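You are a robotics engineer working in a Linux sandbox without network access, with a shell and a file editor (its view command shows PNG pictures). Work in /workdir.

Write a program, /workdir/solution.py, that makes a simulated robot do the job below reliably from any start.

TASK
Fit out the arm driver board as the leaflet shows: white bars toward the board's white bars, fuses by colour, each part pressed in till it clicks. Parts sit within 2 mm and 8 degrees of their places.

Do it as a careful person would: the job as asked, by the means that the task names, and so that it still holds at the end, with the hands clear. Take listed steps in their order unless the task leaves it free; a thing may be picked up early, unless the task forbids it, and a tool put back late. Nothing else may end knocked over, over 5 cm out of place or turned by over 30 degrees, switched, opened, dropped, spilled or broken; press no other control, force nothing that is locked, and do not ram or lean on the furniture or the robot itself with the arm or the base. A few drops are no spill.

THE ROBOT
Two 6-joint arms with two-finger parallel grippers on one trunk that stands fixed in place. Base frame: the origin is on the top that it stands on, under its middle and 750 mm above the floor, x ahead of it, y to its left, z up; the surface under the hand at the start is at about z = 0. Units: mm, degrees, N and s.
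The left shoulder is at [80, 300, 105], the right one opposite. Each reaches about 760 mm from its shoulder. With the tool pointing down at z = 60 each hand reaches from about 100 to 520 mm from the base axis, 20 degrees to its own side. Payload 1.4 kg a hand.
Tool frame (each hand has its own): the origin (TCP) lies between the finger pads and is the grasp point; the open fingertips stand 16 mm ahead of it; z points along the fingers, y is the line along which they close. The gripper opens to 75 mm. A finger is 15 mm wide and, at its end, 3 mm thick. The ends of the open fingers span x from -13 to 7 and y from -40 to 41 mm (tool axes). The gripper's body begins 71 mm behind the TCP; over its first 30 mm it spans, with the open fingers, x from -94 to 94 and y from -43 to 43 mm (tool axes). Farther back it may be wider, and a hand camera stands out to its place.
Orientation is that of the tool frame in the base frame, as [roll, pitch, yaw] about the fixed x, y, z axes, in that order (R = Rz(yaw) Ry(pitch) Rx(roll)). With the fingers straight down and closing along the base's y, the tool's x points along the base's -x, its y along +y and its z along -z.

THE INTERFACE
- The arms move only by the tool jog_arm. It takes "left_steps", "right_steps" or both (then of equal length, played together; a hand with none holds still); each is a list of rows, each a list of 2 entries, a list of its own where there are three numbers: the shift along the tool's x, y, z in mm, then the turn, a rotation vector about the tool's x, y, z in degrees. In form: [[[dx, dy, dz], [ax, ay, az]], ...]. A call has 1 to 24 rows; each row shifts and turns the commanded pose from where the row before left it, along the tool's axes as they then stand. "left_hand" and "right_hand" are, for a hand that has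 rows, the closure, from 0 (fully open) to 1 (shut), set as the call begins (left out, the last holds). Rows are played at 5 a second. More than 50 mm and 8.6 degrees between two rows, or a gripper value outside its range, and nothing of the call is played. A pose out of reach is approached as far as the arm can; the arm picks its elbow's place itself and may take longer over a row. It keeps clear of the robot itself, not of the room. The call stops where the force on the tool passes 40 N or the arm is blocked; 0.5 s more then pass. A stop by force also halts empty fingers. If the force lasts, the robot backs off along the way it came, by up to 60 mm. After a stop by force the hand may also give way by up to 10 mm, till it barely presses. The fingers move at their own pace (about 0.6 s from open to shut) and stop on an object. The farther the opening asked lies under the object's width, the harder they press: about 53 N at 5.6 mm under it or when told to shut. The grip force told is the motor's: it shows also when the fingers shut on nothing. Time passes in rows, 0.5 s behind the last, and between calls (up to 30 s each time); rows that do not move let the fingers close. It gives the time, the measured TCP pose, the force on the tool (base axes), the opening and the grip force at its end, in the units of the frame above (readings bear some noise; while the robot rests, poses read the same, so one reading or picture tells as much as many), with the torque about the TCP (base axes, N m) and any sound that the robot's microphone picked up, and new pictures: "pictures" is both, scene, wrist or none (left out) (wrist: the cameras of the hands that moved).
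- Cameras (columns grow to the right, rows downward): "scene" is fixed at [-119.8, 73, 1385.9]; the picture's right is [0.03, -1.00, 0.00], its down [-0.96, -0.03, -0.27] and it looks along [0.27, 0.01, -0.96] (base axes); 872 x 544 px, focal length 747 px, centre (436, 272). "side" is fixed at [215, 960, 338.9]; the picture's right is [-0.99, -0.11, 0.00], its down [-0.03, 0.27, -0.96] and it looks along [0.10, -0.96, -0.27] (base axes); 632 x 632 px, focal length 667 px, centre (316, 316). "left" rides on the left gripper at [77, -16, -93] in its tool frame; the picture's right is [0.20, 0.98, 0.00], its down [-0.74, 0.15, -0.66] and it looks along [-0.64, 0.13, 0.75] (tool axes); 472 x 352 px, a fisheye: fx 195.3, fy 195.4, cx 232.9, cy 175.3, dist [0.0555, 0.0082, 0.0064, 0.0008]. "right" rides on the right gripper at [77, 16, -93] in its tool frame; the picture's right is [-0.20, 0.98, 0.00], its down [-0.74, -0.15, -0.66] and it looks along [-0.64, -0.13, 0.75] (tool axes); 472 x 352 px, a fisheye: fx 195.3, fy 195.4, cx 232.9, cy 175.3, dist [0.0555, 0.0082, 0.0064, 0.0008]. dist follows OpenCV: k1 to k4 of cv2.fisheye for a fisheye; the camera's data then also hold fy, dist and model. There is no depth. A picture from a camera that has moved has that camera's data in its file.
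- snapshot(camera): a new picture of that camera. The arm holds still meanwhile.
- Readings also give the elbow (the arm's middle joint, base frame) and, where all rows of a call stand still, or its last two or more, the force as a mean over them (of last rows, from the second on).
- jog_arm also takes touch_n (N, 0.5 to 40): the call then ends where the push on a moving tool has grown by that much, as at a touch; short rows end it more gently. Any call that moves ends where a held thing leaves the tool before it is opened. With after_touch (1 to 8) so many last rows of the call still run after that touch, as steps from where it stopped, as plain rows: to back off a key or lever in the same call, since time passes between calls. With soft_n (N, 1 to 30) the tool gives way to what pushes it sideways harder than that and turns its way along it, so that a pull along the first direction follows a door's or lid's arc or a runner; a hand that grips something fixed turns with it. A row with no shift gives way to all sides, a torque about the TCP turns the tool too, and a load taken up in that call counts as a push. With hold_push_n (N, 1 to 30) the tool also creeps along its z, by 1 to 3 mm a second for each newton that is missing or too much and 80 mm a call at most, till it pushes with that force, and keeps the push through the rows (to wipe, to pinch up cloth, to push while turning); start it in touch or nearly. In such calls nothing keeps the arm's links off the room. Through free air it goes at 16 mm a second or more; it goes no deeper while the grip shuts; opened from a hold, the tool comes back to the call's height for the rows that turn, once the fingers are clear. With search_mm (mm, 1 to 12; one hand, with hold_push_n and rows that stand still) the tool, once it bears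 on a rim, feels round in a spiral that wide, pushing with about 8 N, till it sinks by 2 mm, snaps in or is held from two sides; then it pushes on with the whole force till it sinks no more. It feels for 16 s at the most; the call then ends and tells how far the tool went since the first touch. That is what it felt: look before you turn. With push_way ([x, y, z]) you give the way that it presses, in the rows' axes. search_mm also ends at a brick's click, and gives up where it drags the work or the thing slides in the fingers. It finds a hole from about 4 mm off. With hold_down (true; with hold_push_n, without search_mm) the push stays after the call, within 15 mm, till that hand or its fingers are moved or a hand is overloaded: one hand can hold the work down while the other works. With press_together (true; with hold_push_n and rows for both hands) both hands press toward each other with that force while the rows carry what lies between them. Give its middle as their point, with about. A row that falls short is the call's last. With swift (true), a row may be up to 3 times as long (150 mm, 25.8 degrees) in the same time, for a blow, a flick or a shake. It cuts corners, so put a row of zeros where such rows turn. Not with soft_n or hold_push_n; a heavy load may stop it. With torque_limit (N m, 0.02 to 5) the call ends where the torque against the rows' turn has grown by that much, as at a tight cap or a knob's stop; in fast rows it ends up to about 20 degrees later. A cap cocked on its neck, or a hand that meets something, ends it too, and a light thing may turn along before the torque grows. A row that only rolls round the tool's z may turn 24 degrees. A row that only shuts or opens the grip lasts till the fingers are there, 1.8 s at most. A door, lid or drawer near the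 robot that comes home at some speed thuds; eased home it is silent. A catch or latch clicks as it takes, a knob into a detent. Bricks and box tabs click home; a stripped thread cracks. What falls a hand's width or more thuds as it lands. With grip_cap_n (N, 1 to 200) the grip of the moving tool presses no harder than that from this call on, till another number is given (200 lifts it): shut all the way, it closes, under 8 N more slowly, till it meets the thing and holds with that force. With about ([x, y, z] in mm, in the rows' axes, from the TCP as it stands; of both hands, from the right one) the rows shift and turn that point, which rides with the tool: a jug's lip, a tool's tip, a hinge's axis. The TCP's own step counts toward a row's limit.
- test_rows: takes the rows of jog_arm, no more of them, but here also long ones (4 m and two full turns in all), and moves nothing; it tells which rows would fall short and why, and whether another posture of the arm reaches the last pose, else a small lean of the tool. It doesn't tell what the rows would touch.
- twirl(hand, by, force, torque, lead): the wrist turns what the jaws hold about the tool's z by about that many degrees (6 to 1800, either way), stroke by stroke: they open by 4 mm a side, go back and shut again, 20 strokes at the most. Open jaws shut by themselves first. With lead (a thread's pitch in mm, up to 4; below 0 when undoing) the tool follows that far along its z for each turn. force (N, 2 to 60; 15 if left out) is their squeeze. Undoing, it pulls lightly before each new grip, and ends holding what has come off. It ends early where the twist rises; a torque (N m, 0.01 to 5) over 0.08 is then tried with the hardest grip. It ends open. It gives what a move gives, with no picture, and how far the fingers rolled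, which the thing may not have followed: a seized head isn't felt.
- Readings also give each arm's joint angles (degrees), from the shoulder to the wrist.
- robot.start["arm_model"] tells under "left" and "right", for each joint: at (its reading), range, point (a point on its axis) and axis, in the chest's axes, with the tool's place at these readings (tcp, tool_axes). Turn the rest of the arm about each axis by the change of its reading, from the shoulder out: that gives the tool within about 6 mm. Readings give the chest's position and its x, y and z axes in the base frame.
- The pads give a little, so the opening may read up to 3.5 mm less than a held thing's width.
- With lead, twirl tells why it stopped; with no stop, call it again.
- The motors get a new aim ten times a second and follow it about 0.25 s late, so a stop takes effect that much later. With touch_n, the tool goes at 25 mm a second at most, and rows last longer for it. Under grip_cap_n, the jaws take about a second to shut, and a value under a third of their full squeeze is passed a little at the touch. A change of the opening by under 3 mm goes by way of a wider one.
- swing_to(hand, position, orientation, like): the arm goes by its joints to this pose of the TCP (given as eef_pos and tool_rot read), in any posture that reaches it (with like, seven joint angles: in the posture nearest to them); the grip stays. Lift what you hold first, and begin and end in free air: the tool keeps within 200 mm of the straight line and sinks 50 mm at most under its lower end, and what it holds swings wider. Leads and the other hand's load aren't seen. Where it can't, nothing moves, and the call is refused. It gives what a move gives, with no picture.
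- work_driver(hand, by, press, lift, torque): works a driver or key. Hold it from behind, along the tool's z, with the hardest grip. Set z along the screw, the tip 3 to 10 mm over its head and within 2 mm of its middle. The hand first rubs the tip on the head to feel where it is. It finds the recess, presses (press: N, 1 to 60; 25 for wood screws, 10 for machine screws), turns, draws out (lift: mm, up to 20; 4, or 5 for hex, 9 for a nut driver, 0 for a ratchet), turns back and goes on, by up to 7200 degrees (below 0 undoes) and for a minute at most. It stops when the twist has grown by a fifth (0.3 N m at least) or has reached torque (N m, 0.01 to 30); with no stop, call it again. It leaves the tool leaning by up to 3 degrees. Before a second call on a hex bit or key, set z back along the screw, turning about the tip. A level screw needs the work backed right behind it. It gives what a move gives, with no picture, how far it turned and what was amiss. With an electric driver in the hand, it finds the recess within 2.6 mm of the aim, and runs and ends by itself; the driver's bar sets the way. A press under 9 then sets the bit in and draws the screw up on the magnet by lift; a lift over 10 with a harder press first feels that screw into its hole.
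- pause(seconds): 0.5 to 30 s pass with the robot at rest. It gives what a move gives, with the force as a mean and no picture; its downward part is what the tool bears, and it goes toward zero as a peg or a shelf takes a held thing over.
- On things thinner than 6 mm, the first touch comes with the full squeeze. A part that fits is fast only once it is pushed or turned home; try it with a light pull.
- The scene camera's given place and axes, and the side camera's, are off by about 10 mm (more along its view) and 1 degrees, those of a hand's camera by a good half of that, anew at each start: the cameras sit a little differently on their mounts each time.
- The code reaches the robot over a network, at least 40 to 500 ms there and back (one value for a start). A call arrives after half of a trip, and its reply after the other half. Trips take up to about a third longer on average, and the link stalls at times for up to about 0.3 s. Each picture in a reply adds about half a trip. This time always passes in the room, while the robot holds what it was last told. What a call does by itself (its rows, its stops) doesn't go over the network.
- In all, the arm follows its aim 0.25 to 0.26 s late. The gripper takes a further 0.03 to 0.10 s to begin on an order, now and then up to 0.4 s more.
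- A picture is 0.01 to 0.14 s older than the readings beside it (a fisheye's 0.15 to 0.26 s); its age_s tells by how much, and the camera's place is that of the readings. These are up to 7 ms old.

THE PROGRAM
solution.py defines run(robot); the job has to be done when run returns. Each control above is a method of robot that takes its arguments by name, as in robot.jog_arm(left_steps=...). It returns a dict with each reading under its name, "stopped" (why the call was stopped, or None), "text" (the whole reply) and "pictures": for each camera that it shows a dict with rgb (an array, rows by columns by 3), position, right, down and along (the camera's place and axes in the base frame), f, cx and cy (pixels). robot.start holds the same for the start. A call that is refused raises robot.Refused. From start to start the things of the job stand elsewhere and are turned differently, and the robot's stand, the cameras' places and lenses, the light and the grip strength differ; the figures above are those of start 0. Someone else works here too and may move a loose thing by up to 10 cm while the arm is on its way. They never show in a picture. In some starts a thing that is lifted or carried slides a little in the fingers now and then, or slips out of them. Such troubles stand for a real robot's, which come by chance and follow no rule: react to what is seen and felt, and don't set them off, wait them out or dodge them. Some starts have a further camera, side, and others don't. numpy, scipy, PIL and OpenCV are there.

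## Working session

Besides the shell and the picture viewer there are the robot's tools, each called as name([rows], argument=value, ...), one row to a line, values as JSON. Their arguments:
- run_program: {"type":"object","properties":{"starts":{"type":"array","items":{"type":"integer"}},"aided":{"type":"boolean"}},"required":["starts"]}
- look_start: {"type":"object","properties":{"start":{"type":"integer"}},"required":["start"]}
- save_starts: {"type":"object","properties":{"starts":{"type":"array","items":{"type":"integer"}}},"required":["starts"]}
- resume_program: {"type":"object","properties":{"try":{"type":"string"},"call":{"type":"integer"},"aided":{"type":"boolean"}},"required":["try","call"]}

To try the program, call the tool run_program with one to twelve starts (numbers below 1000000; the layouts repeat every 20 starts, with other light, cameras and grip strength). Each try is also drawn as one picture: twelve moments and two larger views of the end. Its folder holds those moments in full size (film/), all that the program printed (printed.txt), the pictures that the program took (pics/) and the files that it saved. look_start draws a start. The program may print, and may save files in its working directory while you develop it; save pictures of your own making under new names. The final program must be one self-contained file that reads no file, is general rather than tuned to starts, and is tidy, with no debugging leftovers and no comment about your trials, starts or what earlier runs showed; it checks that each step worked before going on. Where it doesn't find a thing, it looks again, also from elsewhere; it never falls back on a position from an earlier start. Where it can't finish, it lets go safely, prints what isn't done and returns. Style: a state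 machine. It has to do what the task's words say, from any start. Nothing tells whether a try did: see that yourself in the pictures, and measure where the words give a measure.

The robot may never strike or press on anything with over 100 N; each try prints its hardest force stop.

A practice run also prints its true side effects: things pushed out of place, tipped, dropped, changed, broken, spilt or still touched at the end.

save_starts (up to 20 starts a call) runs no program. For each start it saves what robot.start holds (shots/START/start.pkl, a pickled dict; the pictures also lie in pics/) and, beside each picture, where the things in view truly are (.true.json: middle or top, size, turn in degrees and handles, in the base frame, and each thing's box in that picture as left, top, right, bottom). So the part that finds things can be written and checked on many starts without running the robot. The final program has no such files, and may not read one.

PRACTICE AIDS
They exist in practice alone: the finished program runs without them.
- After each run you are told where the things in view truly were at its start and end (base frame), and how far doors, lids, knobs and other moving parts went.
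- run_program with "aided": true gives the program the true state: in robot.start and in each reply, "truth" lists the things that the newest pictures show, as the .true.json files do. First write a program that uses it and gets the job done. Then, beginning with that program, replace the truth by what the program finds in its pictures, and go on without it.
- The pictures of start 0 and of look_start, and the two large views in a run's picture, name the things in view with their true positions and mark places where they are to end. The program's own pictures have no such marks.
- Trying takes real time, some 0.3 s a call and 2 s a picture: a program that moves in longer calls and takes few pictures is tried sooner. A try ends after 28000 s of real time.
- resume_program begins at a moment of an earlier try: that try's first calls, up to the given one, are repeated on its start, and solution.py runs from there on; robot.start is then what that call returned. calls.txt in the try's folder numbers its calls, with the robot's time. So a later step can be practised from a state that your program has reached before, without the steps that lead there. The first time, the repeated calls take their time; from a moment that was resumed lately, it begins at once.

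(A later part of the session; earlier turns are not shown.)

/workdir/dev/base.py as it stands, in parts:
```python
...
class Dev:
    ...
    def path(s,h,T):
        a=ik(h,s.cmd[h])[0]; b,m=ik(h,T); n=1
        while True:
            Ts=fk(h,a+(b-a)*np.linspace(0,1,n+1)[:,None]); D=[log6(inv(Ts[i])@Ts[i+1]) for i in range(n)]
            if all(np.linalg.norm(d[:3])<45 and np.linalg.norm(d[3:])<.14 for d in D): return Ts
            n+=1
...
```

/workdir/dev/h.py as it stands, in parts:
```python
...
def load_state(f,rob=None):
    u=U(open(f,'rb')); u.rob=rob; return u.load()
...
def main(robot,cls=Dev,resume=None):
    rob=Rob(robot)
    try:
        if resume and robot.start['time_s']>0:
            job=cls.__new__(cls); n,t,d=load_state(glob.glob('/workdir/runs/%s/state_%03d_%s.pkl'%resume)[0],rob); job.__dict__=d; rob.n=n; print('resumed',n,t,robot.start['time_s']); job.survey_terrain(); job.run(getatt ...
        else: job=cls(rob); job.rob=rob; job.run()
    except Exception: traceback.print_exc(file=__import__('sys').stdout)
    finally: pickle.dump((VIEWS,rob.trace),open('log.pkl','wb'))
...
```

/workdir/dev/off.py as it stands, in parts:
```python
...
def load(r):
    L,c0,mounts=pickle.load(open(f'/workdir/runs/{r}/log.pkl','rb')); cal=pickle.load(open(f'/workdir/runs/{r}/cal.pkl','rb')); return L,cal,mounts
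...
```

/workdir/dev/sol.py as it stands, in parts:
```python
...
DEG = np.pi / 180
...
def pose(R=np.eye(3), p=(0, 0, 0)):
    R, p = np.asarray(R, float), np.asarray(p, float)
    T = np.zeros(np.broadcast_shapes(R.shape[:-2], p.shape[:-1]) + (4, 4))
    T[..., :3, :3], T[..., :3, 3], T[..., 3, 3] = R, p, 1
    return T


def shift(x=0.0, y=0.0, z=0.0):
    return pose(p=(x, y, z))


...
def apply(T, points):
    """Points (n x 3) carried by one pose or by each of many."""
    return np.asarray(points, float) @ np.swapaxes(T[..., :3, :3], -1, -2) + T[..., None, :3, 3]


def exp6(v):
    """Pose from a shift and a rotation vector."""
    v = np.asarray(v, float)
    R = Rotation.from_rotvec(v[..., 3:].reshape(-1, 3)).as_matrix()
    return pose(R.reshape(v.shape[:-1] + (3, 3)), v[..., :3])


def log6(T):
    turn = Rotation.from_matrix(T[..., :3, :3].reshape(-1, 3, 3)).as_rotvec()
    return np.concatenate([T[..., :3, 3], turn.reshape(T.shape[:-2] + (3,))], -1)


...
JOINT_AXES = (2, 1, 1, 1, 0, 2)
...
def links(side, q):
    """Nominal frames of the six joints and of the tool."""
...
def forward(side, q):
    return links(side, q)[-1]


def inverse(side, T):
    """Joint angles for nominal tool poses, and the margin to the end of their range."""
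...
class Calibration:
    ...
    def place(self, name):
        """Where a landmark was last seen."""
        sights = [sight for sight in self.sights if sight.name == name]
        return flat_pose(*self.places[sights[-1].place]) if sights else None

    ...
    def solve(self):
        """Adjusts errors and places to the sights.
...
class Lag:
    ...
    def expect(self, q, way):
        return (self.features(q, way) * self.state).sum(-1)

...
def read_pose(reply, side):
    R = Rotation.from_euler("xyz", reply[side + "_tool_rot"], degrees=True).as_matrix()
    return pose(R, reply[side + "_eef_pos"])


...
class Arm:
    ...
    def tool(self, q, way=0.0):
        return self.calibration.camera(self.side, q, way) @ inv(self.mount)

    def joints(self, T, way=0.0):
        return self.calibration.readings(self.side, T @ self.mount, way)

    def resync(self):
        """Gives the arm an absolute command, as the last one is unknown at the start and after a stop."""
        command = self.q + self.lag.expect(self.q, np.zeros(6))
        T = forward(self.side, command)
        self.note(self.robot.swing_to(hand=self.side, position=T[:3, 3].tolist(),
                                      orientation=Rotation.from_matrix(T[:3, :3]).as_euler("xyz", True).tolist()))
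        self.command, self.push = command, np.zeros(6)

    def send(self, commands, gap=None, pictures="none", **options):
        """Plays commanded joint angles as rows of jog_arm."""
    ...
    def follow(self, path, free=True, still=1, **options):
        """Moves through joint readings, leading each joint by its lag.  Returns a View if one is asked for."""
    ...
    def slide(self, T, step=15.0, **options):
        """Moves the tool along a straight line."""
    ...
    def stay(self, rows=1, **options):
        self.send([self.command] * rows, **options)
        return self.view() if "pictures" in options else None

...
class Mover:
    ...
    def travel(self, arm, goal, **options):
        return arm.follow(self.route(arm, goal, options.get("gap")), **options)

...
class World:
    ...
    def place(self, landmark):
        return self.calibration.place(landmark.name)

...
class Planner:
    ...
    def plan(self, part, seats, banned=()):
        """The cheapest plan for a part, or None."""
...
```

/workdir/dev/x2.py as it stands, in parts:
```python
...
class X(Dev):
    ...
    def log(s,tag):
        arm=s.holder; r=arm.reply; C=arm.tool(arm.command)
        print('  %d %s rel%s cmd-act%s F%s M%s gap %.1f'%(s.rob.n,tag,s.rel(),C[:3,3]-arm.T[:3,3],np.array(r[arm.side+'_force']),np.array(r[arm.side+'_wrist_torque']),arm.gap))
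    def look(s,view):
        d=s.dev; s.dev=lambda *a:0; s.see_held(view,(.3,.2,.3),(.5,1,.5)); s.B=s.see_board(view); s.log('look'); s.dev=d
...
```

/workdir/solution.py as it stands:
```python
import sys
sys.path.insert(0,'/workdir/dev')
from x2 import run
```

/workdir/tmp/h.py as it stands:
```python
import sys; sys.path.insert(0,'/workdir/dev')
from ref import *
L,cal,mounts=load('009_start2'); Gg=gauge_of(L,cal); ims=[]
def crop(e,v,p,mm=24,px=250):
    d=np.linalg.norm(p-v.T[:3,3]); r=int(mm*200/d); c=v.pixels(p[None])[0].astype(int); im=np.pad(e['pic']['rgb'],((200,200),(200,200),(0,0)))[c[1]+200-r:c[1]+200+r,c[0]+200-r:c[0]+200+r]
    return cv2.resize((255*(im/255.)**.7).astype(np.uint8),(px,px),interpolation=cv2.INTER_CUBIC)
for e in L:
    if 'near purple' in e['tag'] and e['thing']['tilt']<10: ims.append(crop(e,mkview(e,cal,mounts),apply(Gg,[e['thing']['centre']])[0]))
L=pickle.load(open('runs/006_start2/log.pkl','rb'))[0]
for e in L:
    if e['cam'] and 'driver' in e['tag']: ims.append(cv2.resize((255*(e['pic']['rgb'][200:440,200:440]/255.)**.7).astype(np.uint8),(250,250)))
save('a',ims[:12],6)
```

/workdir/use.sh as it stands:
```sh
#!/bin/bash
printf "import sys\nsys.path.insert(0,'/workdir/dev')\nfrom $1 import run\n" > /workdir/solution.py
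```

resume_program(try="011_start2", call=39, aided=true)

```text
start 2: the program ran to its end; ended at 231 s after 22 calls; force stops 0; side effects: none; picture: runs/014_start2/film.png
truly, at the start (base frame, mm): arm driver board middle [313.0, -55.0, 13.0], turned -100.0 degrees; purple driver module middle [337.0, 58.0, 12.0], turned -91.0 degrees; purple driver module middle [180.0, -68.0, 14.0], turned -137.0 degrees; purple driver module middle [311.0, 299.0, 18.0], turned -180.0 degrees; purple driver module middle [260.0, 193.0, 19.0], turned 169.0 degrees; black processor module middle [476.0, 144.0, 12.0], turned -119.0 degrees; blue display module middle [422.0, 348.0, 13.0], turned -17.0 degrees; orange relay middle [480.0, -14.0, 17.0], turned 120.0 degrees; green terminal plug middle [444.0, -206.0, 16.0], turned -13.0 degrees; orange relay middle [191.0, -355.0, 17.0], turned 115.0 degrees; green terminal plug middle [326.0, -397.0, 16.0], turned -90.0 degrees; red fuse middle [235.0, -342.0, 6.0], turned 83.0 degrees; blue fuse middle [217.0, -427.0, 11.0], turned 90.0 degrees; yellow fuse middle [185.0, -250.0, 2.0], turned 38.0 degrees; fuses and relays tray middle [360.0, -325.0, 21.0], turned -90.0 degrees; modules tray middle [360.0, 225.0, 21.0], turned -90.0 degrees
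truly, at the end (base frame, mm): arm driver board middle [313.0, -55.0, 13.0], turned -100.0 degrees; purple driver module middle [337.0, 58.0, 12.0], turned -91.0 degrees; purple driver module middle [356.0, -40.0, 34.0], turned -99.0 degrees; purple driver module middle [311.0, 299.0, 18.0], turned -180.0 degrees; purple driver module middle [260.0, 193.0, 19.0], turned 169.0 degrees; black processor module middle [476.0, 144.0, 12.0], turned -119.0 degrees; blue display module middle [422.0, 348.0, 13.0], turned -17.0 degrees; orange relay middle [480.0, -14.0, 17.0], turned 120.0 degrees; green terminal plug middle [444.0, -206.0, 16.0], turned -13.0 degrees; orange relay middle [191.0, -355.0, 17.0], turned 115.0 degrees; green terminal plug middle [326.0, -397.0, 16.0], turned -90.0 degrees; red fuse middle [235.0, -342.0, 6.0], turned 83.0 degrees; blue fuse middle [217.0, -427.0, 11.0], turned 90.0 degrees; yellow fuse middle [185.0, -250.0, 2.0], turned 38.0 degrees; blue t-shirt middle [311.0, 522.0, 28.0], its own corners (two of the hem, then the upper outer ends) [[252.0, 470.0, 2.0], [290.0, 558.0, 1.0], [369.0, 458.0, 1.0], [327.0, 475.0, 37.0]], the middle of its top edge [335.0, 485.0, 29.0], 22% lying open; driver board leaflet middle [621.0, -54.0, 133.0], turned -89.0 degrees
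resumed 39 173.2 173.2
[39 173s cpu 1] insert driver
right held [   2.3    -0.     32.    127.28 -127.28   -0.  ] [   0.32    0.14   32.95 -124.8   125.85   -5.74]
  40 look rel[-5.69  6.57 43.21  2.9   0.93 -1.01] cmd-act[ 0.91  0.   -1.15] F[-7.8 -4.8 -3.2] M[ 0.01 -0.08 -0.09] gap 16.1
  41 look rel[-1.1  -2.15 21.57 -0.52 -0.27  0.65] cmd-act[  1.16  -3.24 -10.88] F[0.1 1.3 2. ] M[-0.1  -0.01 -0.04] gap 16.1
  43 look rel[ 3.38 -2.72  8.62 -0.99 -0.57  0.1 ] cmd-act[ 2.96 -1.98  4.98] F[6.6 5.3 2.4] M[-0.12 -0.01 -0.05] gap 15.7
  44 push rel[ 2.73 -4.39  6.45 -0.34  1.85 -0.13] cmd-act[ 5.08 -1.6   7.11] F[ 3.2  1.9 14. ] M[-0.01 -0.19 -0.06] gap 15.7
  45 look rel[ 3.62 -2.91  7.61 -0.85  1.99 -0.54] cmd-act[ 4.98 -1.6   7.11] F[ 4.1  0.8 13.7] M[ 0.01 -0.15 -0.08] gap 15.7
  48 look rel[ 0.01  1.98  8.42 -0.04 -0.19 -0.11] cmd-act[ -2.06   2.5  -13.73] F[ 1.7 -0.4  3. ] M[0.01 0.07 0.03] gap 15.7
   ! 49 heard : snap
  49 push rel[-0.06  0.1   1.49  0.17  0.29 -0.15] cmd-act[-0.03  2.41 -6.81] F[ 5.5  1.4 15.2] M[-0.23 -0.13  0.02] gap 15.7
  50 look rel[-0.09  0.37  2.2   0.2   0.58 -0.09] cmd-act[-0.02  2.41 -6.83] F[ 5.2  1.3 14.9] M[-0.19 -0.14  0.04] gap 15.7
   ! 52 heard : pop
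  53 look rel[ 1.95 -2.85  8.19 -0.32 -0.1   0.53] cmd-act[  0.99  -2.17 -10.96] F[0.5 1.3 2.9] M[-0.08  0.01 -0.04] gap 15.7
  54 push rel[-0.22 -3.53  6.04 -0.58  1.76  0.39] cmd-act[ 1.36 -3.36 -8.78] F[ 4.7  2.6 12.9] M[-0.18  0.12  0.04] gap 15.7
  55 look rel[ 0.42 -2.91  6.91 -1.18  1.82  0.25] cmd-act[ 1.46 -3.45 -8.77] F[ 5.2  2.3 13. ] M[-0.16  0.13  0.  ] gap 15.7
   ! 56 the right tool went since the first touch : [-0.2, -0.6, -0.1]
  56 search rel[ 0.35 -3.68  6.88 -2.32  3.23  0.04] cmd-act[ 1.71 -2.76 -8.63] F[-2.6 -2.3  7.6] M[ 0.02  0.09 -0.03] gap 15.7
  57 look rel[ 0.26 -3.81  6.92 -2.54  3.26 -0.2 ] cmd-act[ 1.71 -2.75 -8.53] F[-2.6 -2.8  7.6] M[ 0.01  0.11 -0.01] gap 15.7
[{'name': 'arm driver board', 'centre': [313.0, -55.0, 13.0], 'size': [200.0, 150.0, 26.0], 'yaw': -100.0, 'tilt': 0, 'foot_top_z': [0.0, 26.0]}, {'name': 'purple driver module', 'centre': [337.0, 58.0, 12.0], 'size': [26.0, 33.0, 28.0], 'yaw': -91.0, 'tilt': 106, 'foot_top_z': [-4.0, 29.0]}, {'name': 'purple driver module', 'centre': [354.0, -41.0, 37.0], 'size': [26.0, 33.0, 28.0], 'yaw': -100.0, 'tilt': 6, 'foot_top_z': [20.0, 53.0]}]
  58 open rel[-0.3  -1.42 -0.14 -2.36  2.76 -0.16] cmd-act[-0.69 -3.16 -1.48] F[ 1.6 -0.4  7.4] M[ 0.11  0.07 -0.03] gap 24.5
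```

```bash
cd /workdir; cut -c1-700 runs/014_start2/printed.txt | head -20
```

```text
resumed 39 173.2 173.2
[39 173s cpu 1] insert driver
right held [   2.3    -0.     32.    127.28 -127.28   -0.  ] [   0.32    0.14   32.95 -124.8   125.85   -5.74]
  40 look rel[-5.69  6.57 43.21  2.9   0.93 -1.01] cmd-act[ 0.91  0.   -1.15] F[-7.8 -4.8 -3.2] M[ 0.01 -0.08 -0.09] gap 16.1
  41 look rel[-1.1  -2.15 21.57 -0.52 -0.27  0.65] cmd-act[  1.16  -3.24 -10.88] F[0.1 1.3 2. ] M[-0.1  -0.01 -0.04] gap 16.1
  43 look rel[ 3.38 -2.72  8.62 -0.99 -0.57  0.1 ] cmd-act[ 2.96 -1.98  4.98] F[6.6 5.3 2.4] M[-0.12 -0.01 -0.05] gap 15.7
  44 push rel[ 2.73 -4.39  6.45 -0.34  1.85 -0.13] cmd-act[ 5.08 -1.6   7.11] F[ 3.2  1.9 14. ] M[-0.01 -0.19 -0.06] gap 15.7
  45 look rel[ 3.62 -2.91  7.61 -0.85  1.99 -0.54] cmd-act[ 4.98 -1.6   7.11] F[ 4.1  0.8 13.7] M[ 0.01 -0.15 -0.08] gap 15.7
  48 look rel[ 0.01  1.98  8.42 -0.04 -0.19 -0.11] cmd-act[ -2.06   2.5  -13.73] F[ 1.7 -0.4  3. ] M[0.01 0.07 0.03] gap 15.7
   ! 49 heard : snap
  49 push rel[-0.06  0.1   1.49  0.17  0.29 -0.15] cmd-act[-0.03  2.41 -6.81] F[ 5.5  1.4 15.2] M[-0.23 -0.13  0.02] gap 15.7
  50 look rel[-0.09  0.37  2.2   0.2   0.58 -0.09] cmd-act[-0.02  2.41 -6.83] F[ 5.2  1.3 14.9] M[-0.19 -0.14  0.04] gap 15.7
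   ! 52 heard : pop
  53 look rel[ 1.95 -2.85  8.19 -0.32 -0.1   0.53] cmd-act[  0.99  -2.17 -10.96] F[0.5 1.3 2.9] M[-0.08  0.01 -0.04] gap 15.7
  54 push rel[-0.22 -3.53  6.04 -0.58  1.76  0.39] cmd-act[ 1.36 -3.36 -8.78] F[ 4.7  2.6 12.9] M[-0.18  0.12  0.04] gap 15.7
  55 look rel[ 0.42 -2.91  6.91 -1.18  1.82  0.25] cmd-act[ 1.46 -3.45 -8.77] F[ 5.2  2.3 13. ] M[-0.16  0.13  0.  ] gap 15.7
   ! 56 the right tool went since the first touch : [-0.2, -0.6, -0.1]
  56 search rel[ 0.35 -3.68  6.88 -2.32  3.23  0.04] cmd-act[ 1.71 -2.76 -8.63] F[-2.6 -2.3  7.6] M[ 0.02  0.09 -0.03] gap 15.7
  57 look rel[ 0.26 -3.81  6.92 -2.54  3.26 -0.2 ] cmd-act[ 1.71 -2.75 -8.53] F[-2.6 -2.8  7.6] M[ 0.01  0.11 -0.01] gap 15.7
[{'name': 'arm driver board', 'centre': [313.0, -55.0, 13.0], 'size': [200.0, 150.0, 26.0], 'yaw': -100.0, 'tilt': 0, 'foot_top_z': [0.0, 26.0]}, {'name': 'purple driver module', 'centre': [337.0, 58.0, 12.0], 'size': [26.0, 33.0, 28.0], 'yaw': -91.0, 'tilt': 106, 'foot_top_z': [-4.0, 29.0]}, {'name': 'purple driver module', 'centre': [354.0, -41.0, 37.0], 'size': [26.0, 33.0, 28.0], 'yaw': -100.0, 'tilt': 6, 'foot_top_z': [20.0, 53.0]}]
```

```bash
cd /workdir; tail -12 runs/014_start2/calls.txt | head -8; cat > dev/x3.py <<'E'
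from x2 import *
class Y(X):
    def insert(s):
        arm=s.holder; s.B=s.world.place(s.world.board); at=lambda h:s.B@s.plan.goal@shift(z=h)@inv(s.held)
        s.mover.travel(arm,arm.joints(at(45))[0],still=2)
        q0=arm.joints(at(45))[0]; np.set_printoptions(precision=3)
        for d,back,rows in ((np.ones(6),.7,2),(-np.ones(6),.7,2),(np.ones(6),.35,1),(np.ones(6),1.2,4)):
            lag=arm.lag.expect(q0,d); lagb=arm.lag.expect(q0,-d); print('dir',d[0],back,rows,'lag',lag/DEG,lagb/DEG)
            for it in range(4):
                q=q0+np.random.default_rng(it).normal(size=6)*.15*DEG
                b=q-d*back*DEG
                arm.send([b+lagb,b+lagb,b+lag]+list(np.linspace(b,q,rows+1)[1:]+lag)+[q+lag])
                print('   err',(arm.q-q)/DEG); lag=lag-(arm.q-q)
        c=arm.command
        for k in range(8):
            q=arm.q; c=c+.06*DEG; arm.send([c]); print('step',(arm.q-q)/DEG)
def run(robot): main(robot,Y,('011_start2',39,'insert'))
E
./use.sh x3
```

```text
50 196.1 s jog_arm
51 197.7 s swing_to
52 199.4 s jog_arm
53 201.2 s jog_arm
54 204.9 s jog_arm
55 205.9 s jog_arm
56 223.5 s jog_arm
57 224.5 s jog_arm
```

resume_program(try="011_start2", call=39)

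```text
start 2: the program ran to its end; ended at 218 s after 25 calls; force stops 0; side effects: hub driver1 is still touched; hub driver1 does not stay where it was left; picture: runs/015_start2/film.png
truly, at the start (base frame, mm): arm driver board middle [313.0, -55.0, 13.0], turned -100.0 degrees; purple driver module middle [337.0, 58.0, 12.0], turned -91.0 degrees; purple driver module middle [180.0, -68.0, 14.0], turned -137.0 degrees; purple driver module middle [311.0, 299.0, 18.0], turned -180.0 degrees; purple driver module middle [260.0, 193.0, 19.0], turned 169.0 degrees; black processor module middle [476.0, 144.0, 12.0], turned -119.0 degrees; blue display module middle [422.0, 348.0, 13.0], turned -17.0 degrees; orange relay middle [480.0, -14.0, 17.0], turned 120.0 degrees; green terminal plug middle [444.0, -206.0, 16.0], turned -13.0 degrees; orange relay middle [191.0, -355.0, 17.0], turned 115.0 degrees; green terminal plug middle [326.0, -397.0, 16.0], turned -90.0 degrees; red fuse middle [235.0, -342.0, 6.0], turned 83.0 degrees; blue fuse middle [217.0, -427.0, 11.0], turned 90.0 degrees; yellow fuse middle [185.0, -250.0, 2.0], turned 38.0 degrees; fuses and relays tray middle [360.0, -325.0, 21.0], turned -90.0 degrees; modules tray middle [360.0, 225.0, 21.0], turned -90.0 degrees
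truly, at the end (base frame, mm): arm driver board middle [313.0, -55.0, 13.0], turned -100.0 degrees; purple driver module middle [337.0, 58.0, 12.0], turned -91.0 degrees; purple driver module middle [357.0, -34.0, 72.0], turned -100.0 degrees; purple driver module middle [311.0, 299.0, 18.0], turned -180.0 degrees; purple driver module middle [260.0, 193.0, 19.0], turned 169.0 degrees; black processor module middle [476.0, 144.0, 12.0], turned -119.0 degrees; blue display module middle [422.0, 348.0, 13.0], turned -17.0 degrees; orange relay middle [480.0, -14.0, 17.0], turned 120.0 degrees; green terminal plug middle [444.0, -206.0, 16.0], turned -13.0 degrees; orange relay middle [191.0, -355.0, 17.0], turned 115.0 degrees; green terminal plug middle [326.0, -397.0, 16.0], turned -90.0 degrees; red fuse middle [235.0, -342.0, 6.0], turned 83.0 degrees; blue fuse middle [217.0, -427.0, 11.0], turned 90.0 degrees; yellow fuse middle [185.0, -250.0, 2.0], turned 38.0 degrees; blue t-shirt middle [311.0, 522.0, 28.0], its own corners (two of the hem, then the upper outer ends) [[252.0, 470.0, 2.0], [290.0, 558.0, 1.0], [369.0, 458.0, 1.0], [327.0, 475.0, 37.0]], the middle of its top edge [335.0, 485.0, 29.0], 22% lying open; driver board leaflet middle [621.0, -54.0, 133.0], turned -89.0 degrees
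resumed 39 173.2 173.2
[39 173s cpu 1] insert driver
dir 1.0 0.7 2 lag [0.213 1.503 0.634 1.172 0.969 0.857] [-0.282 -1.16  -1.724 -0.646 -0.487 -0.548]
   err [ 0.006  0.197  0.145 -1.56  -0.001 -0.132]
   err [-0.043  0.017 -0.259 -1.202 -0.038  0.148]
   err [-0.069  0.098  0.086 -1.009  0.252  0.104]
   err [ 0.057 -0.229  0.688 -1.328  0.127 -0.093]
dir -1.0 0.7 2 lag [-0.282 -1.16  -1.724 -0.646 -0.487 -0.548] [0.213 1.503 0.634 1.172 0.969 0.857]
   err [ 0.314  0.644 -1.016 -1.189 -0.23  -0.066]
   err [-0.042 -0.357  0.103 -1.127  0.042  0.052]
   err [ 0.09   0.201  0.221 -0.902  0.202 -0.029]
   err [-0.101 -0.115  0.144 -1.167 -0.034  0.044]
dir 1.0 0.35 1 lag [0.213 1.503 0.634 1.172 0.969 0.857] [-0.282 -1.16  -1.724 -0.646 -0.487 -0.548]
   err [ 0.319 -0.07   0.597 -1.248 -0.056 -0.11 ]
   err [ 0.132  0.265 -0.037 -0.982  0.276  0.027]
   err [ 0.078  0.347 -0.034 -0.92  -0.093  0.07 ]
   err [-0.247  0.121 -0.097 -1.224  0.159  0.287]
dir 1.0 1.2 4 lag [0.213 1.503 0.634 1.172 0.969 0.857] [-0.282 -1.16  -1.724 -0.646 -0.487 -0.548]
   err [-0.09   0.114  0.219 -1.54   0.259  0.166]
   err [ 0.119 -0.203  0.441 -1.49  -0.076 -0.2  ]
   err [-0.079  0.431 -0.393 -0.994  0.1    0.204]
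   err [ 0.11   0.678 -0.736 -0.877 -0.083 -0.152]
step [ 0.031  0.058 -0.076  0.022 -0.005  0.069]
step [ 0.125 -0.058  0.122 -0.065  0.002 -0.025]
step [ 0.07  -0.056  0.686 -0.136 -0.05  -0.036]
step [0.04  0.026 0.005 0.039 0.342 0.169]
step [ 0.01   0.07  -0.093  0.091  0.073 -0.003]
step [ 0.002 -0.083  0.161 -0.145  0.061  0.093]
step [ 0.054  0.195 -0.068  0.153  0.012 -0.032]
step [ 0.068  0.042 -0.049  0.009 -0.003  0.032]
```

```bash
cd /workdir; cat > dev/x3.py <<'E'
from x2 import *
SHOULDER=np.eye(6)[1]
def trim(self,T,point,tolerance=.3,tries=6):
    """wrist only, so that lowering the shoulder brings the point to its place at T"""
    def error(q,way):
        now=self.tool(q,way); probe=self.tool(q+np.eye(6)*1e-3,way); at=apply(now,[point])[0]
        J=np.c_[apply(probe,[point])[:,0]-at,log6(probe@inv(now))[:,5]].T*1e3
        e=np.r_[apply(T,[point])[0]-at,log6(T@inv(now))[5]]
        return np.linalg.solve(J[:,[1,3,4,5]],e),J
    command=None
    for k in range(tries):
        step,J=error(self.q,self.way); dq=np.r_[0,0,0,step[1:]]; miss=(J@dq)
        print('      trim',k,miss[:2],miss[3]/DEG)
        if np.linalg.norm(miss[:3])<tolerance and abs(miss[3])<.6*DEG: return step[0]
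        if command is None:
            way=np.where(dq<0,-1,1)*(np.arange(6)>2); lag=self.lag.expect(self.q,way); command=self.q+dq+lag; back=self.lag.expect(self.q,-way)-lag-way*.5*DEG
        else: command=command+dq
        self.send([command+back,command+back,command-way*.5*DEG,command,command])
        self.way=np.where(way,way,self.way); self.push=way*1.
    return error(self.q,self.way)[0][0]
def lower(self,angle,rows=2):
    command=self.q+self.lag.expect(self.q,SHOULDER); self.send([command+SHOULDER*angle*k/rows for k in range(rows+1)]+[command+SHOULDER*angle]); self.way[1]=1; self.push=SHOULDER*1
class Y(X):
    def insert(s):
        arm=s.holder; s.B=s.world.place(s.world.board); s.plan.goal=s.plan.goal@shift(z=2); T=lambda x,y,h:s.B@s.plan.goal@shift(x,y,h)@inv(s.held)
        s.look(s.mover.travel(arm,arm.joints(T(0,0,35))[0],still=2,pictures='wrist'))
        way=(arm.T[:3,:3].T@-s.B[:3,2]).tolist()
        for x,y in ((0,0),(1,0),(-1,0),(1.6,0),(-1.6,0),(2.3,0),(0,-1.5),(0,-2.2),(0,2.8)):
            print('TARGET',x,y)
            q=arm.joints(T(x,y,5))[0]; s.look(arm.follow(arm.arc(arm.q,q-SHOULDER*1.4*DEG,8),still=2,pictures='wrist'))
            a=trim(arm,T(x,y,5),s.held[:3,3]); lower(arm,a+.4*DEG); s.look(arm.stay(1,pictures='wrist'))
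            arm.stay(12,hold_push_n=15,push_way=way); s.log('push')
            arm.resync(); arm.slide(shift(z=22)@arm.T,free=False)
def run(robot): main(robot,Y,('011_start2',39,'insert'))
E
sed -i "s/  %d %s rel%s cmd-act%s F%s M%s gap %.1f'%(s.rob.n,tag,s.rel(),C\[:3,3\]-arm.T\[:3,3\],np.array(r\[arm.side+'_force'\]),np.array(r\[arm.side+'_wrist_torque'\]),arm.gap)/  %d %s rel%s F%s'%(s.rob.n,tag,s.rel(),np.array(r[arm.side+'_force']))/" dev/x2.py
```

```text
(no output)
```

resume_program(try="011_start2", call=39)

```text
start 2: the program ran to its end; ended at 358 s after 100 calls; force stops 0; side effects: hub driver1 is still touched; picture: runs/016_start2/film.png
truly, at the start (base frame, mm): arm driver board middle [313.0, -55.0, 13.0], turned -100.0 degrees; purple driver module middle [337.0, 58.0, 12.0], turned -91.0 degrees; purple driver module middle [180.0, -68.0, 14.0], turned -137.0 degrees; purple driver module middle [311.0, 299.0, 18.0], turned -180.0 degrees; purple driver module middle [260.0, 193.0, 19.0], turned 169.0 degrees; black processor module middle [476.0, 144.0, 12.0], turned -119.0 degrees; blue display module middle [422.0, 348.0, 13.0], turned -17.0 degrees; orange relay middle [480.0, -14.0, 17.0], turned 120.0 degrees; green terminal plug middle [444.0, -206.0, 16.0], turned -13.0 degrees; orange relay middle [191.0, -355.0, 17.0], turned 115.0 degrees; green terminal plug middle [326.0, -397.0, 16.0], turned -90.0 degrees; red fuse middle [235.0, -342.0, 6.0], turned 83.0 degrees; blue fuse middle [217.0, -427.0, 11.0], turned 90.0 degrees; yellow fuse middle [185.0, -250.0, 2.0], turned 38.0 degrees; fuses and relays tray middle [360.0, -325.0, 21.0], turned -90.0 degrees; modules tray middle [360.0, 225.0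, 21.0], turned -90.0 degrees
truly, at the end (base frame, mm): arm driver board middle [314.0, -57.0, 13.0], turned -101.0 degrees; purple driver module middle [337.0, 58.0, 12.0], turned -91.0 degrees; purple driver module middle [361.0, -44.0, 62.0], turned -100.0 degrees; purple driver module middle [311.0, 299.0, 18.0], turned -180.0 degrees; purple driver module middle [260.0, 193.0, 19.0], turned 169.0 degrees; black processor module middle [476.0, 144.0, 12.0], turned -119.0 degrees; blue display module middle [422.0, 348.0, 13.0], turned -17.0 degrees; orange relay middle [480.0, -14.0, 17.0], turned 120.0 degrees; green terminal plug middle [444.0, -206.0, 16.0], turned -13.0 degrees; orange relay middle [191.0, -355.0, 17.0], turned 115.0 degrees; green terminal plug middle [326.0, -397.0, 16.0], turned -90.0 degrees; red fuse middle [235.0, -342.0, 6.0], turned 83.0 degrees; blue fuse middle [217.0, -427.0, 11.0], turned 90.0 degrees; yellow fuse middle [185.0, -250.0, 2.0], turned 38.0 degrees; blue t-shirt middle [311.0, 522.0, 28.0], its own corners (two of the hem, then the upper outer ends) [[252.0, 470.0, 2.0], [290.0, 558.0, 1.0], [369.0, 458.0, 1.0], [327.0, 475.0, 37.0]], the middle of its top edge [335.0, 485.0, 29.0], 22% lying open; driver board leaflet middle [621.0, -54.0, 133.0], turned -89.0 degrees
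309158335
  81 look rel[-0.12 -0.82  5.66 -0.74  0.86  0.61] F[-2.7 -1.8  0.2]
  82 push rel[-1.71 -0.53  0.02 -0.42  2.03  0.41] F[ 4.1  1.1 14.3]
TARGET -1.6 0
  85 look rel[-1.06  2.4  12.8   0.38  0.39  0.07] F[1.6 0.2 2. ]
      trim 0 [-1.14  1.79] -0.062043373767120574
      trim 1 [0.72 0.8 ] 0.14609926931620404
      trim 2 [-1.19 -0.78] -0.014209860833798165
      trim 3 [0.47 1.16] -0.05326096273156773
      trim 4 [-2.51 -1.49] 0.008096204103945792
      trim 5 [2.15 1.12] 0.042156005699038976
  93 look rel[-2.41 -0.12  6.4  -0.89  0.19  0.18] F[-4.7 -3.2  0.2]
  94 push rel[-3.63 -0.62  4.86 -0.17  1.13  0.2 ] F[ 4.3  1.9 15.8]
TARGET 2.3 0
  97 look rel[ 2.73  0.45 12.38  0.86  0.37  0.38] F[6.8 4.9 0.3]
      trim 0 [0.67 1.29] -0.374024880240849
      trim 1 [0.05 0.15] -0.16507985367532788
  100 look rel[-0.16  1.52  6.43  0.81  0.52  0.26] F[-2.5  0.6  0.8]
   ! 101 heard : snap
  101 push rel[-0.94 -0.06 -0.57  0.95  1.5   0.09] F[ 5.  3. 16.]
   ! 103 heard : pop
TARGET 0 -1.5
  104 look rel[-0.03 -1.97 14.05  1.01  0.95  0.68] F[ 0.8 -0.4  1.5]
      trim 0 [1.67 0.82] -0.6723552645917698
      trim 1 [0.99 0.09] 0.3256127973507262
      trim 2 [-0.46  0.41] -0.0649538659262211
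      trim 3 [ 0.41 -0.26] 0.03984414773805935
      trim 4 [-2.06 -0.45] 0.05062130539235959
      trim 5 [-0.24 -0.46] -0.038728884122803856
  112 look rel[-0.63 -3.16  4.89 -0.5   0.33  0.16] F[-4.  -2.9  1.7]
  113 push rel[-1.34 -4.32  3.88 -0.46  1.21 -0.  ] F[ 5.9  1.7 15.1]
TARGET 0 -2.2
  116 look rel[-0.58 -0.99 13.22  0.79  0.83 -0.15] F[1.2 0.  2.4]
      trim 0 [-0.11  0.53] 0.16109732092295237
      trim 1 [0.42 1.26] 0.4882054307882025
      trim 2 [-1.51 -0.84] 0.13699363673053624
      trim 3 [0.34 1.03] -0.18513767418762758
      trim 4 [-1.21 -0.98] -0.05632802277224552
      trim 5 [-0.19  0.28] -0.07741047461607618
  124 look rel[-0.44 -4.37  4.89 -1.    0.24  0.47] F[-5.5 -4.8  0.7]
  125 push rel[-1.37 -5.25  3.85 -0.78  1.52  0.17] F[ 6.   1.4 16.9]
TARGET 0 2.8
  128 look rel[-0.7   3.79 15.33  1.26  0.65 -0.31] F[ 0.4 -0.3  2.5]
      trim 0 [0.31 0.55] 0.32238274611742507
      trim 1 [0.55 1.27] 0.45021115529905625
      trim 2 [-1.37 -0.24] -0.09422644355033503
      trim 3 [-1.33 -1.74] 0.019414496905540472
      trim 4 [0.12 0.68] -0.3091643676012461
      trim 5 [0.34 0.63] 0.3771301772443658
  136 look rel[-0.73  2.83  6.16  0.46  0.24  0.66] F[-2.5 -2.   2.1]
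  137 push rel[-1.16  2.87  5.19  0.97  1.    0.69] F[ 4.9  0.8 16. ]
```

```bash
cd /workdir; head -75 runs/016_start2/printed.txt
```

```text
resumed 39 173.2 173.2
[39 173s cpu 1] insert driver
  40 look rel[-0.75  0.1  34.19  0.97 -0.17 -1.52] F[-7.5 -4.7 -3. ]
TARGET 0 0
  41 look rel[-0.56 -0.82 13.07  0.5   0.18  0.45] F[6.2 4.9 1.2]
      trim 0 [1.75 0.12] -0.4450145007224097
      trim 1 [-1.07 -1.75] -0.5467067446601338
      trim 2 [1.26 0.97] -0.22857651548579355
      trim 3 [-0.37 -0.89] 0.10294706584359797
      trim 4 [0.28 0.29] 0.3696286730912643
      trim 5 [-1.14 -0.18] -0.08903733246234628
  49 look rel[ 0.2  -1.86  4.84 -0.9  -0.84 -0.36] F[-3.6 -3.1  0.7]
  50 push rel[-0.8  -2.35  3.53 -0.47  0.51 -0.58] F[ 5.4  2.3 16.1]
TARGET 1 0
  53 look rel[ 1.03  0.78 12.59  0.56  0.72  0.15] F[7.1 5.  1.6]
      trim 0 [0.31 0.99] -0.13754515074168094
      trim 1 [-0.01  1.72] -0.5816683635716591
      trim 2 [-0.76 -0.89] 0.2429247480613579
      trim 3 [0.37 0.43] -0.1747501604588901
      trim 4 [1.42 0.66] -0.08346306878333469
      trim 5 [-1.29 -1.11] 0.26561871613587534
  61 look rel[ 0.2  -1.33  4.8  -0.85  0.22 -0.1 ] F[-6.5 -3.4  0.7]
  62 push rel[-0.77 -2.15  3.63 -0.9   1.5  -0.4 ] F[ 7.   1.6 16.4]
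TARGET -1 0
  65 look rel[-0.42  2.59 16.69  1.26  1.12 -0.05] F[6.7 3.1 1.3]
      trim 0 [-0.85  2.21] 0.062479568442715155
      trim 1 [0.36 0.18] 0.5232682954965117
      trim 2 [-0.16 -0.05] -0.36118549043495496
  69 look rel[-0.25 -1.8   4.68 -0.85  0.21  1.16] F[-5.3 -3.5  1.7]
  70 push rel[-1.09 -2.52  3.6  -0.93  1.39  0.76] F[ 5.1  1.4 14.7]
TARGET 1.6 0
  73 look rel[ 2.38  1.71 11.87  0.51  0.25 -0.49] F[7.3 4.5 0.3]
      trim 0 [-0.54  1.82] 0.503128635987899
      trim 1 [-1.65 -0.09] 0.19175492382537032
      trim 2 [1.54 1.07] 0.05634593689618224
      trim 3 [-1.22 -1.14] 0.013002973518956159
      trim 4 [0.22 0.52] 0.0676645682363264
      trim 5 [-1.14 -0.56] 0.006491465309158335
  81 look rel[-0.12 -0.82  5.66 -0.74  0.86  0.61] F[-2.7 -1.8  0.2]
  82 push rel[-1.71 -0.53  0.02 -0.42  2.03  0.41] F[ 4.1  1.1 14.3]
TARGET -1.6 0
  85 look rel[-1.06  2.4  12.8   0.38  0.39  0.07] F[1.6 0.2 2. ]
      trim 0 [-1.14  1.79] -0.062043373767120574
      trim 1 [0.72 0.8 ] 0.14609926931620404
      trim 2 [-1.19 -0.78] -0.014209860833798165
      trim 3 [0.47 1.16] -0.05326096273156773
      trim 4 [-2.51 -1.49] 0.008096204103945792
      trim 5 [2.15 1.12] 0.042156005699038976
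  93 look rel[-2.41 -0.12  6.4  -0.89  0.19  0.18] F[-4.7 -3.2  0.2]
  94 push rel[-3.63 -0.62  4.86 -0.17  1.13  0.2 ] F[ 4.3  1.9 15.8]
TARGET 2.3 0
  97 look rel[ 2.73  0.45 12.38  0.86  0.37  0.38] F[6.8 4.9 0.3]
      trim 0 [0.67 1.29] -0.374024880240849
      trim 1 [0.05 0.15] -0.16507985367532788
  100 look rel[-0.16  1.52  6.43  0.81  0.52  0.26] F[-2.5  0.6  0.8]
   ! 101 heard : snap
  101 push rel[-0.94 -0.06 -0.57  0.95  1.5   0.09] F[ 5.  3. 16.]
   ! 103 heard : pop
TARGET 0 -1.5
  104 look rel[-0.03 -1.97 14.05  1.01  0.95  0.68] F[ 0.8 -0.4  1.5]
      trim 0 [1.67 0.82] -0.6723552645917698
      trim 1 [0.99 0.09] 0.3256127973507262
      trim 2 [-0.46  0.41] -0.0649538659262211
      trim 3 [ 0.41 -0.26] 0.03984414773805935
      trim 4 [-2.06 -0.45] 0.05062130539235959
      trim 5 [-0.24 -0.46] -0.038728884122803856
  112 look rel[-0.63 -3.16  4.89 -0.5   0.33  0.16] F[-4.  -2.9  1.7]
  113 push rel[-1.34 -4.32  3.88 -0.46  1.21 -0.  ] F[ 5.9  1.7 15.1]
TARGET 0 -2.2
  116 look rel[-0.58 -0.99 13.22  0.79  0.83 -0.15] F[1.2 0.  2.4]
      trim 0 [-0.11  0.53] 0.16109732092295237
      trim 1 [0.42 1.26] 0.4882054307882025
      trim 2 [-1.51 -0.84] 0.13699363673053624
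      trim 3 [0.34 1.03] -0.18513767418762758
      trim 4 [-1.21 -0.98] -0.05632802277224552
```

```bash
cd /workdir; cat > tmp/t1.py <<'E'
import sys; sys.path.insert(0,'/workdir/dev')
from h import *
V,tr=pickle.load(open('runs/016_start2/log.pkl','rb'))
n,t,d=load_state('runs/011_start2/state_039_insert.pkl'); C=forward('right',d['holder'].command); side='right'
def torque(r,q):
    fr=links(side,q); p=fr[-1][:3,3]; F=np.array(r[side+'_force']); M=np.array(r[side+'_wrist_torque'])
    return np.array([fr[j][:3,JOINT_AXES[j]]@(np.cross((p-fr[j][:3,3])/1000,F)+M) for j in range(6)])
rows=[]
for n,name,k,r in tr:
    if name=='swing_to': C=pose(Rotation.from_euler('xyz',k['orientation'],degrees=True).as_matrix(),k['position'])
    else:
        for a,b in k[side+'_steps']: C=C@exp6(np.r_[a,np.array(b)*DEG])
    q=inverse(side,read_pose(r,side))[0]; c=inverse(side,C)[0]
    rows.append((n,name,'hold_push_n' in k,(c-q)/DEG,torque(r,q),q/DEG,r[side+'_joint angles']))
for x in rows[:45]: print(x[0],x[1][:3],'P' if x[2] else ' ',x[3],x[4],x[5][1:5])
E
python3 tmp/t1.py
```

```text
40 jog   [-0.3   1.43 -2.08  1.43  0.81  0.96] [ 0.4   1.18  2.43  1.83 -0.15  0.19] [ 40.93 -31.28  -4.04   3.38]
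41 jog   [-0.39 -1.29  0.5  -0.51  0.97  1.03] [-0.14 -0.7  -2.08 -1.74  0.09 -0.32] [ 40.37 -25.56  -9.97   3.8 ]
42 jog   [-0.1  -0.08 -0.19 -0.22 -0.51 -0.52] [ 0.12 -0.28 -0.49 -0.31  0.13 -0.  ] [ 40.5  -25.76 -10.56   3.47]
43 jog   [-0.16 -0.2   0.01 -0.72 -0.41 -0.68] [0.12 0.19 0.67 0.63 0.01 0.15] [ 40.63 -25.96  -9.59   3.03]
44 jog   [-0.26 -0.08 -0.23 -0.35 -0.3  -0.47] [-0.    0.09 -0.18 -0.22  0.03  0.04] [ 40.5  -25.72 -10.28   2.91]
45 jog   [-0.21 -0.24  0.1  -0.77 -0.33 -0.15] [0.08 0.54 0.75 0.44 0.01 0.08] [ 40.67 -26.05  -9.7    2.8 ]
46 jog   [-0.12 -0.11 -0.12 -0.34 -0.4  -0.33] [-0.22 -0.36 -0.48 -0.22 -0.01  0.01] [ 40.54 -25.83 -10.26   2.95]
47 jog   [-0.11 -0.15 -0.1  -0.78 -0.56 -0.48] [ 0.12 -0.05  0.06  0.14  0.09  0.03] [ 40.58 -25.85  -9.58   3.25]
48 jog   [-0.16  1.5  -0.31  0.13 -0.13  0.12] [ 0.15  0.24  1.25  1.17 -0.08  0.18] [ 41.97 -25.92  -9.57   3.51]
49 jog   [-0.17  1.49 -0.29  0.12 -0.13  0.13] [-0.05 -0.09  0.96  1.09 -0.05  0.14] [ 41.99 -25.95  -9.56   3.51]
50 jog P [ 0.    3.04 -3.09  2.66 -0.8   0.15] [-0.66 -6.02 -4.42 -0.28  0.47 -0.13] [ 40.44 -23.15 -12.09   4.18]
51 swi   [ 0.02  0.13 -0.18 -0.2  -0.09  0.15] [-0.13 -0.02  0.62  0.68 -0.17  0.13] [ 40.35 -23.35 -11.75   4.39]
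52 jog   [ 0.04 -1.47 -1.23  0.88  0.07  0.59] [-0.22  0.96  0.74  0.07 -0.21 -0.01] [ 40.36 -28.66  -6.36   4.45]
53 jog   [ 0.45 -1.52  0.51 -0.47 -0.65 -0.65] [-0.26 -0.92 -2.42 -1.95  0.21 -0.24] [ 39.49 -23.95 -11.47   3.72]
54 jog   [ 0.05 -0.18 -0.16 -0.84  0.76 -0.69] [ 0.14  0.21  0.39  0.31 -0.05  0.1 ] [ 39.68 -24.17 -11.3    4.  ]
55 jog   [-0.06 -0.11 -0.25 -0.55  0.95 -0.33] [-0.38 -0.1  -0.23 -0.14 -0.19  0.07] [ 39.61 -24.09 -11.73   4.13]
56 jog   [-0.01 -0.2  -0.12 -0.76  0.86 -0.56] [-0.26  0.18  0.08 -0.02 -0.2   0.08] [ 39.69 -24.22 -11.3    4.18]
57 jog   [-0.06 -0.07 -0.28 -0.95  0.85 -0.6 ] [ 0.13  0.28  0.75  0.65 -0.08  0.13] [ 39.57 -24.06 -11.21   4.19]
58 jog   [ 0.08 -0.1  -0.25 -0.64  0.55 -0.48] [-0.02  0.09 -0.25 -0.29 -0.1   0.01] [ 39.59 -24.09 -11.86   4.4 ]
59 jog   [ 0.   -0.22 -0.03 -0.92  0.63 -0.67] [ 0.19  0.36  0.72  0.58 -0.05  0.1 ] [ 39.72 -24.31 -11.23   4.31]
60 jog   [-0.07  1.58 -0.29 -0.09  0.16  0.12] [ 0.29  0.16  1.59  1.58 -0.1   0.24] [ 41.06 -24.4  -11.     4.27]
61 jog   [-0.06  1.56 -0.25 -0.1   0.16  0.12] [0.62 0.05 1.62 1.7  0.09 0.2 ] [ 41.08 -24.44 -10.98   4.27]
62 jog P [ 0.23  2.65 -2.38  1.79 -0.81  0.1 ] [-1.29 -6.15 -4.72 -0.48  0.27 -0.16] [ 39.99 -22.32 -12.88   5.24]
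63 swi   [ 0.06  0.06 -0.17 -0.11 -0.02  0.12] [ 0.35 -0.08  0.58  0.66  0.04  0.06] [ 39.95 -22.53 -12.62   5.38]
64 jog   [-0.14 -1.39 -1.49  1.01 -0.56  0.73] [-0.04  0.65  0.3  -0.18 -0.02 -0.04] [ 39.67 -27.44  -7.43   5.1 ]
65 jog   [ 0.48 -1.23  0.84 -0.78 -0.7  -0.66] [-0.76 -0.67 -1.95 -1.59 -0.07 -0.2 ] [ 39.35 -24.82 -10.96   3.51]
66 jog   [-0.04 -0.08 -0.53 -0.68  0.71  0.9 ] [-0.41  0.61  0.73  0.4  -0.27  0.01] [ 39.45 -24.67 -11.08   4.36]
67 jog   [-0.12 -0.08 -0.51 -0.62  0.83  0.62] [ 0.5   0.51  0.77  0.51  0.11 -0.03] [ 39.46 -24.69 -11.29   4.3 ]
68 jog   [-0.09  1.58 -0.32 -0.26  0.25  0.11] [ 0.35  0.14  1.59  1.61 -0.06  0.22] [ 41.24 -24.75 -10.89   4.17]
69 jog   [-0.1   1.56 -0.29 -0.27  0.25  0.12] [ 0.32 -0.34  1.21  1.57 -0.02  0.21] [ 41.25 -24.77 -10.88   4.17]
70 jog P [ 0.2   2.57 -2.27  1.47 -0.67  0.19] [-0.86 -5.47 -3.98 -0.19  0.33 -0.11] [ 40.24 -22.8  -12.62   5.09]
71 swi   [ 0.06  0.14 -0.34 -0.02 -0.02  0.03] [ 0.09  0.24  0.84  0.71 -0.09  0.1 ] [ 40.12 -22.83 -12.47   5.22]
72 jog   [-0.28 -1.45 -1.16  0.86 -0.74  0.18] [ 0.16  1.01  0.61 -0.1  -0.01  0.01] [ 40.04 -28.05  -7.16   5.08]
73 jog   [ 0.41 -1.57  0.68 -0.66 -0.7  -0.64] [-0.44 -0.41 -2.11 -1.97  0.02 -0.22] [ 39.2  -23.55 -11.69   3.41]
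74 jog   [ 0.09 -0.22 -0.07 -0.64  0.62  0.43] [-0.4   0.05 -0.09 -0.11 -0.12 -0.08] [ 39.43 -23.85 -11.9    4.25]
75 jog   [ 0.03 -0.23 -0.01 -1.12  0.77  0.54] [-0.07  0.06  0.26  0.31 -0.08 -0.02] [ 39.43 -23.91 -11.14   4.39]
76 jog   [ 0.05 -0.15 -0.19 -0.59  0.65  0.54] [ 0.25 -0.23 -0.49 -0.3   0.09 -0.14] [ 39.35 -23.73 -12.08   4.53]
77 jog   [-0.02 -0.16 -0.18 -0.72  0.92  0.69] [ 0.24  0.24  0.42  0.31  0.01 -0.02] [ 39.36 -23.74 -11.6    4.19]
78 jog   [ 0.05 -0.05 -0.29 -0.35  0.82  0.63] [-0.39 -0.41 -0.69 -0.4  -0.11 -0.14] [ 39.25 -23.64 -12.08   4.39]
79 jog   [ 0.1  -0.14 -0.24 -0.96  0.67  0.52] [ 0.01  0.79  0.99  0.54 -0.19  0.01] [ 39.34 -23.69 -11.19   4.59]
80 jog   [ 0.    1.58 -0.26  0.57  0.1   0.22] [ 0.36 -0.21  1.04  1.27  0.01  0.15] [ 40.58 -23.8  -11.62   4.6 ]
81 jog   [ 0.    1.58 -0.29  0.59  0.1   0.22] [ 0.16  0.04  0.72  0.73 -0.06  0.12] [ 40.58 -23.78 -11.64   4.6 ]
82 jog P [ 0.17  2.47 -3.    3.48 -0.53  0.25] [-0.67 -5.51 -3.92 -0.24  0.28 -0.07] [ 39.69 -21.06 -14.53   5.24]
83 swi   [ 0.09  0.09 -0.28  0.02 -0.1   0.1 ] [-0.12  0.39  0.82  0.62 -0.28  0.12] [ 39.6  -21.16 -14.41   5.45]
84 jog   [-0.25 -1.16 -1.1   0.96 -0.32  0.09] [0.39 1.03 1.04 0.37 0.02 0.02] [ 38.97 -26.2   -9.29   4.88]
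```

```bash
cd /workdir; cat > dev/x4.py <<'E'
from x2 import *
class Y(X):
    def insert(s):
        arm=s.holder; s.B=s.world.place(s.world.board); at=lambda h:shift(-30,-40,0)@s.B@s.plan.goal@shift(z=h)@inv(s.held)
        q0=arm.joints(at(55)@pose(rot(1,-.0)))[0]; q0[3]=-20*DEG; q0[1]-=8*DEG; s.mover.travel(arm,q0,still=2); rng=np.random.default_rng(0)
        for d in (np.array([1,1,1,1,1,1.]),np.array([-1,1,-1,-1,-1,-1.])):
          for back,hold,still in ((.3,2,1),(.7,2,1),(1.3,2,1),(2.2,2,1),(.7,1,0)):
            lag=arm.lag.expect(q0,d); lagb=arm.lag.expect(q0,-d); E=[]; Q=[]
            for it in range(7):
                q=q0+rng.normal(size=6)*.2*DEG; b=q-d*(back+rng.uniform(-.1,.1,6))*DEG
                arm.send([b+lagb]*hold+[q+lag]*(1+still))
                E.append(rot(2,-q0[0])@(forward(arm.side,arm.q)-forward(arm.side,q))[:3,3]); Q.append((arm.q-q)/DEG)
            print(d[0],back,hold,still,'mean',np.mean(E,0),'sd',np.std(E,0),'q',np.mean(Q,0),np.std(Q,0))
def run(robot): main(robot,Y,('011_start2',39,'insert'))
E
./use.sh x4
```

```text
(no output)
```

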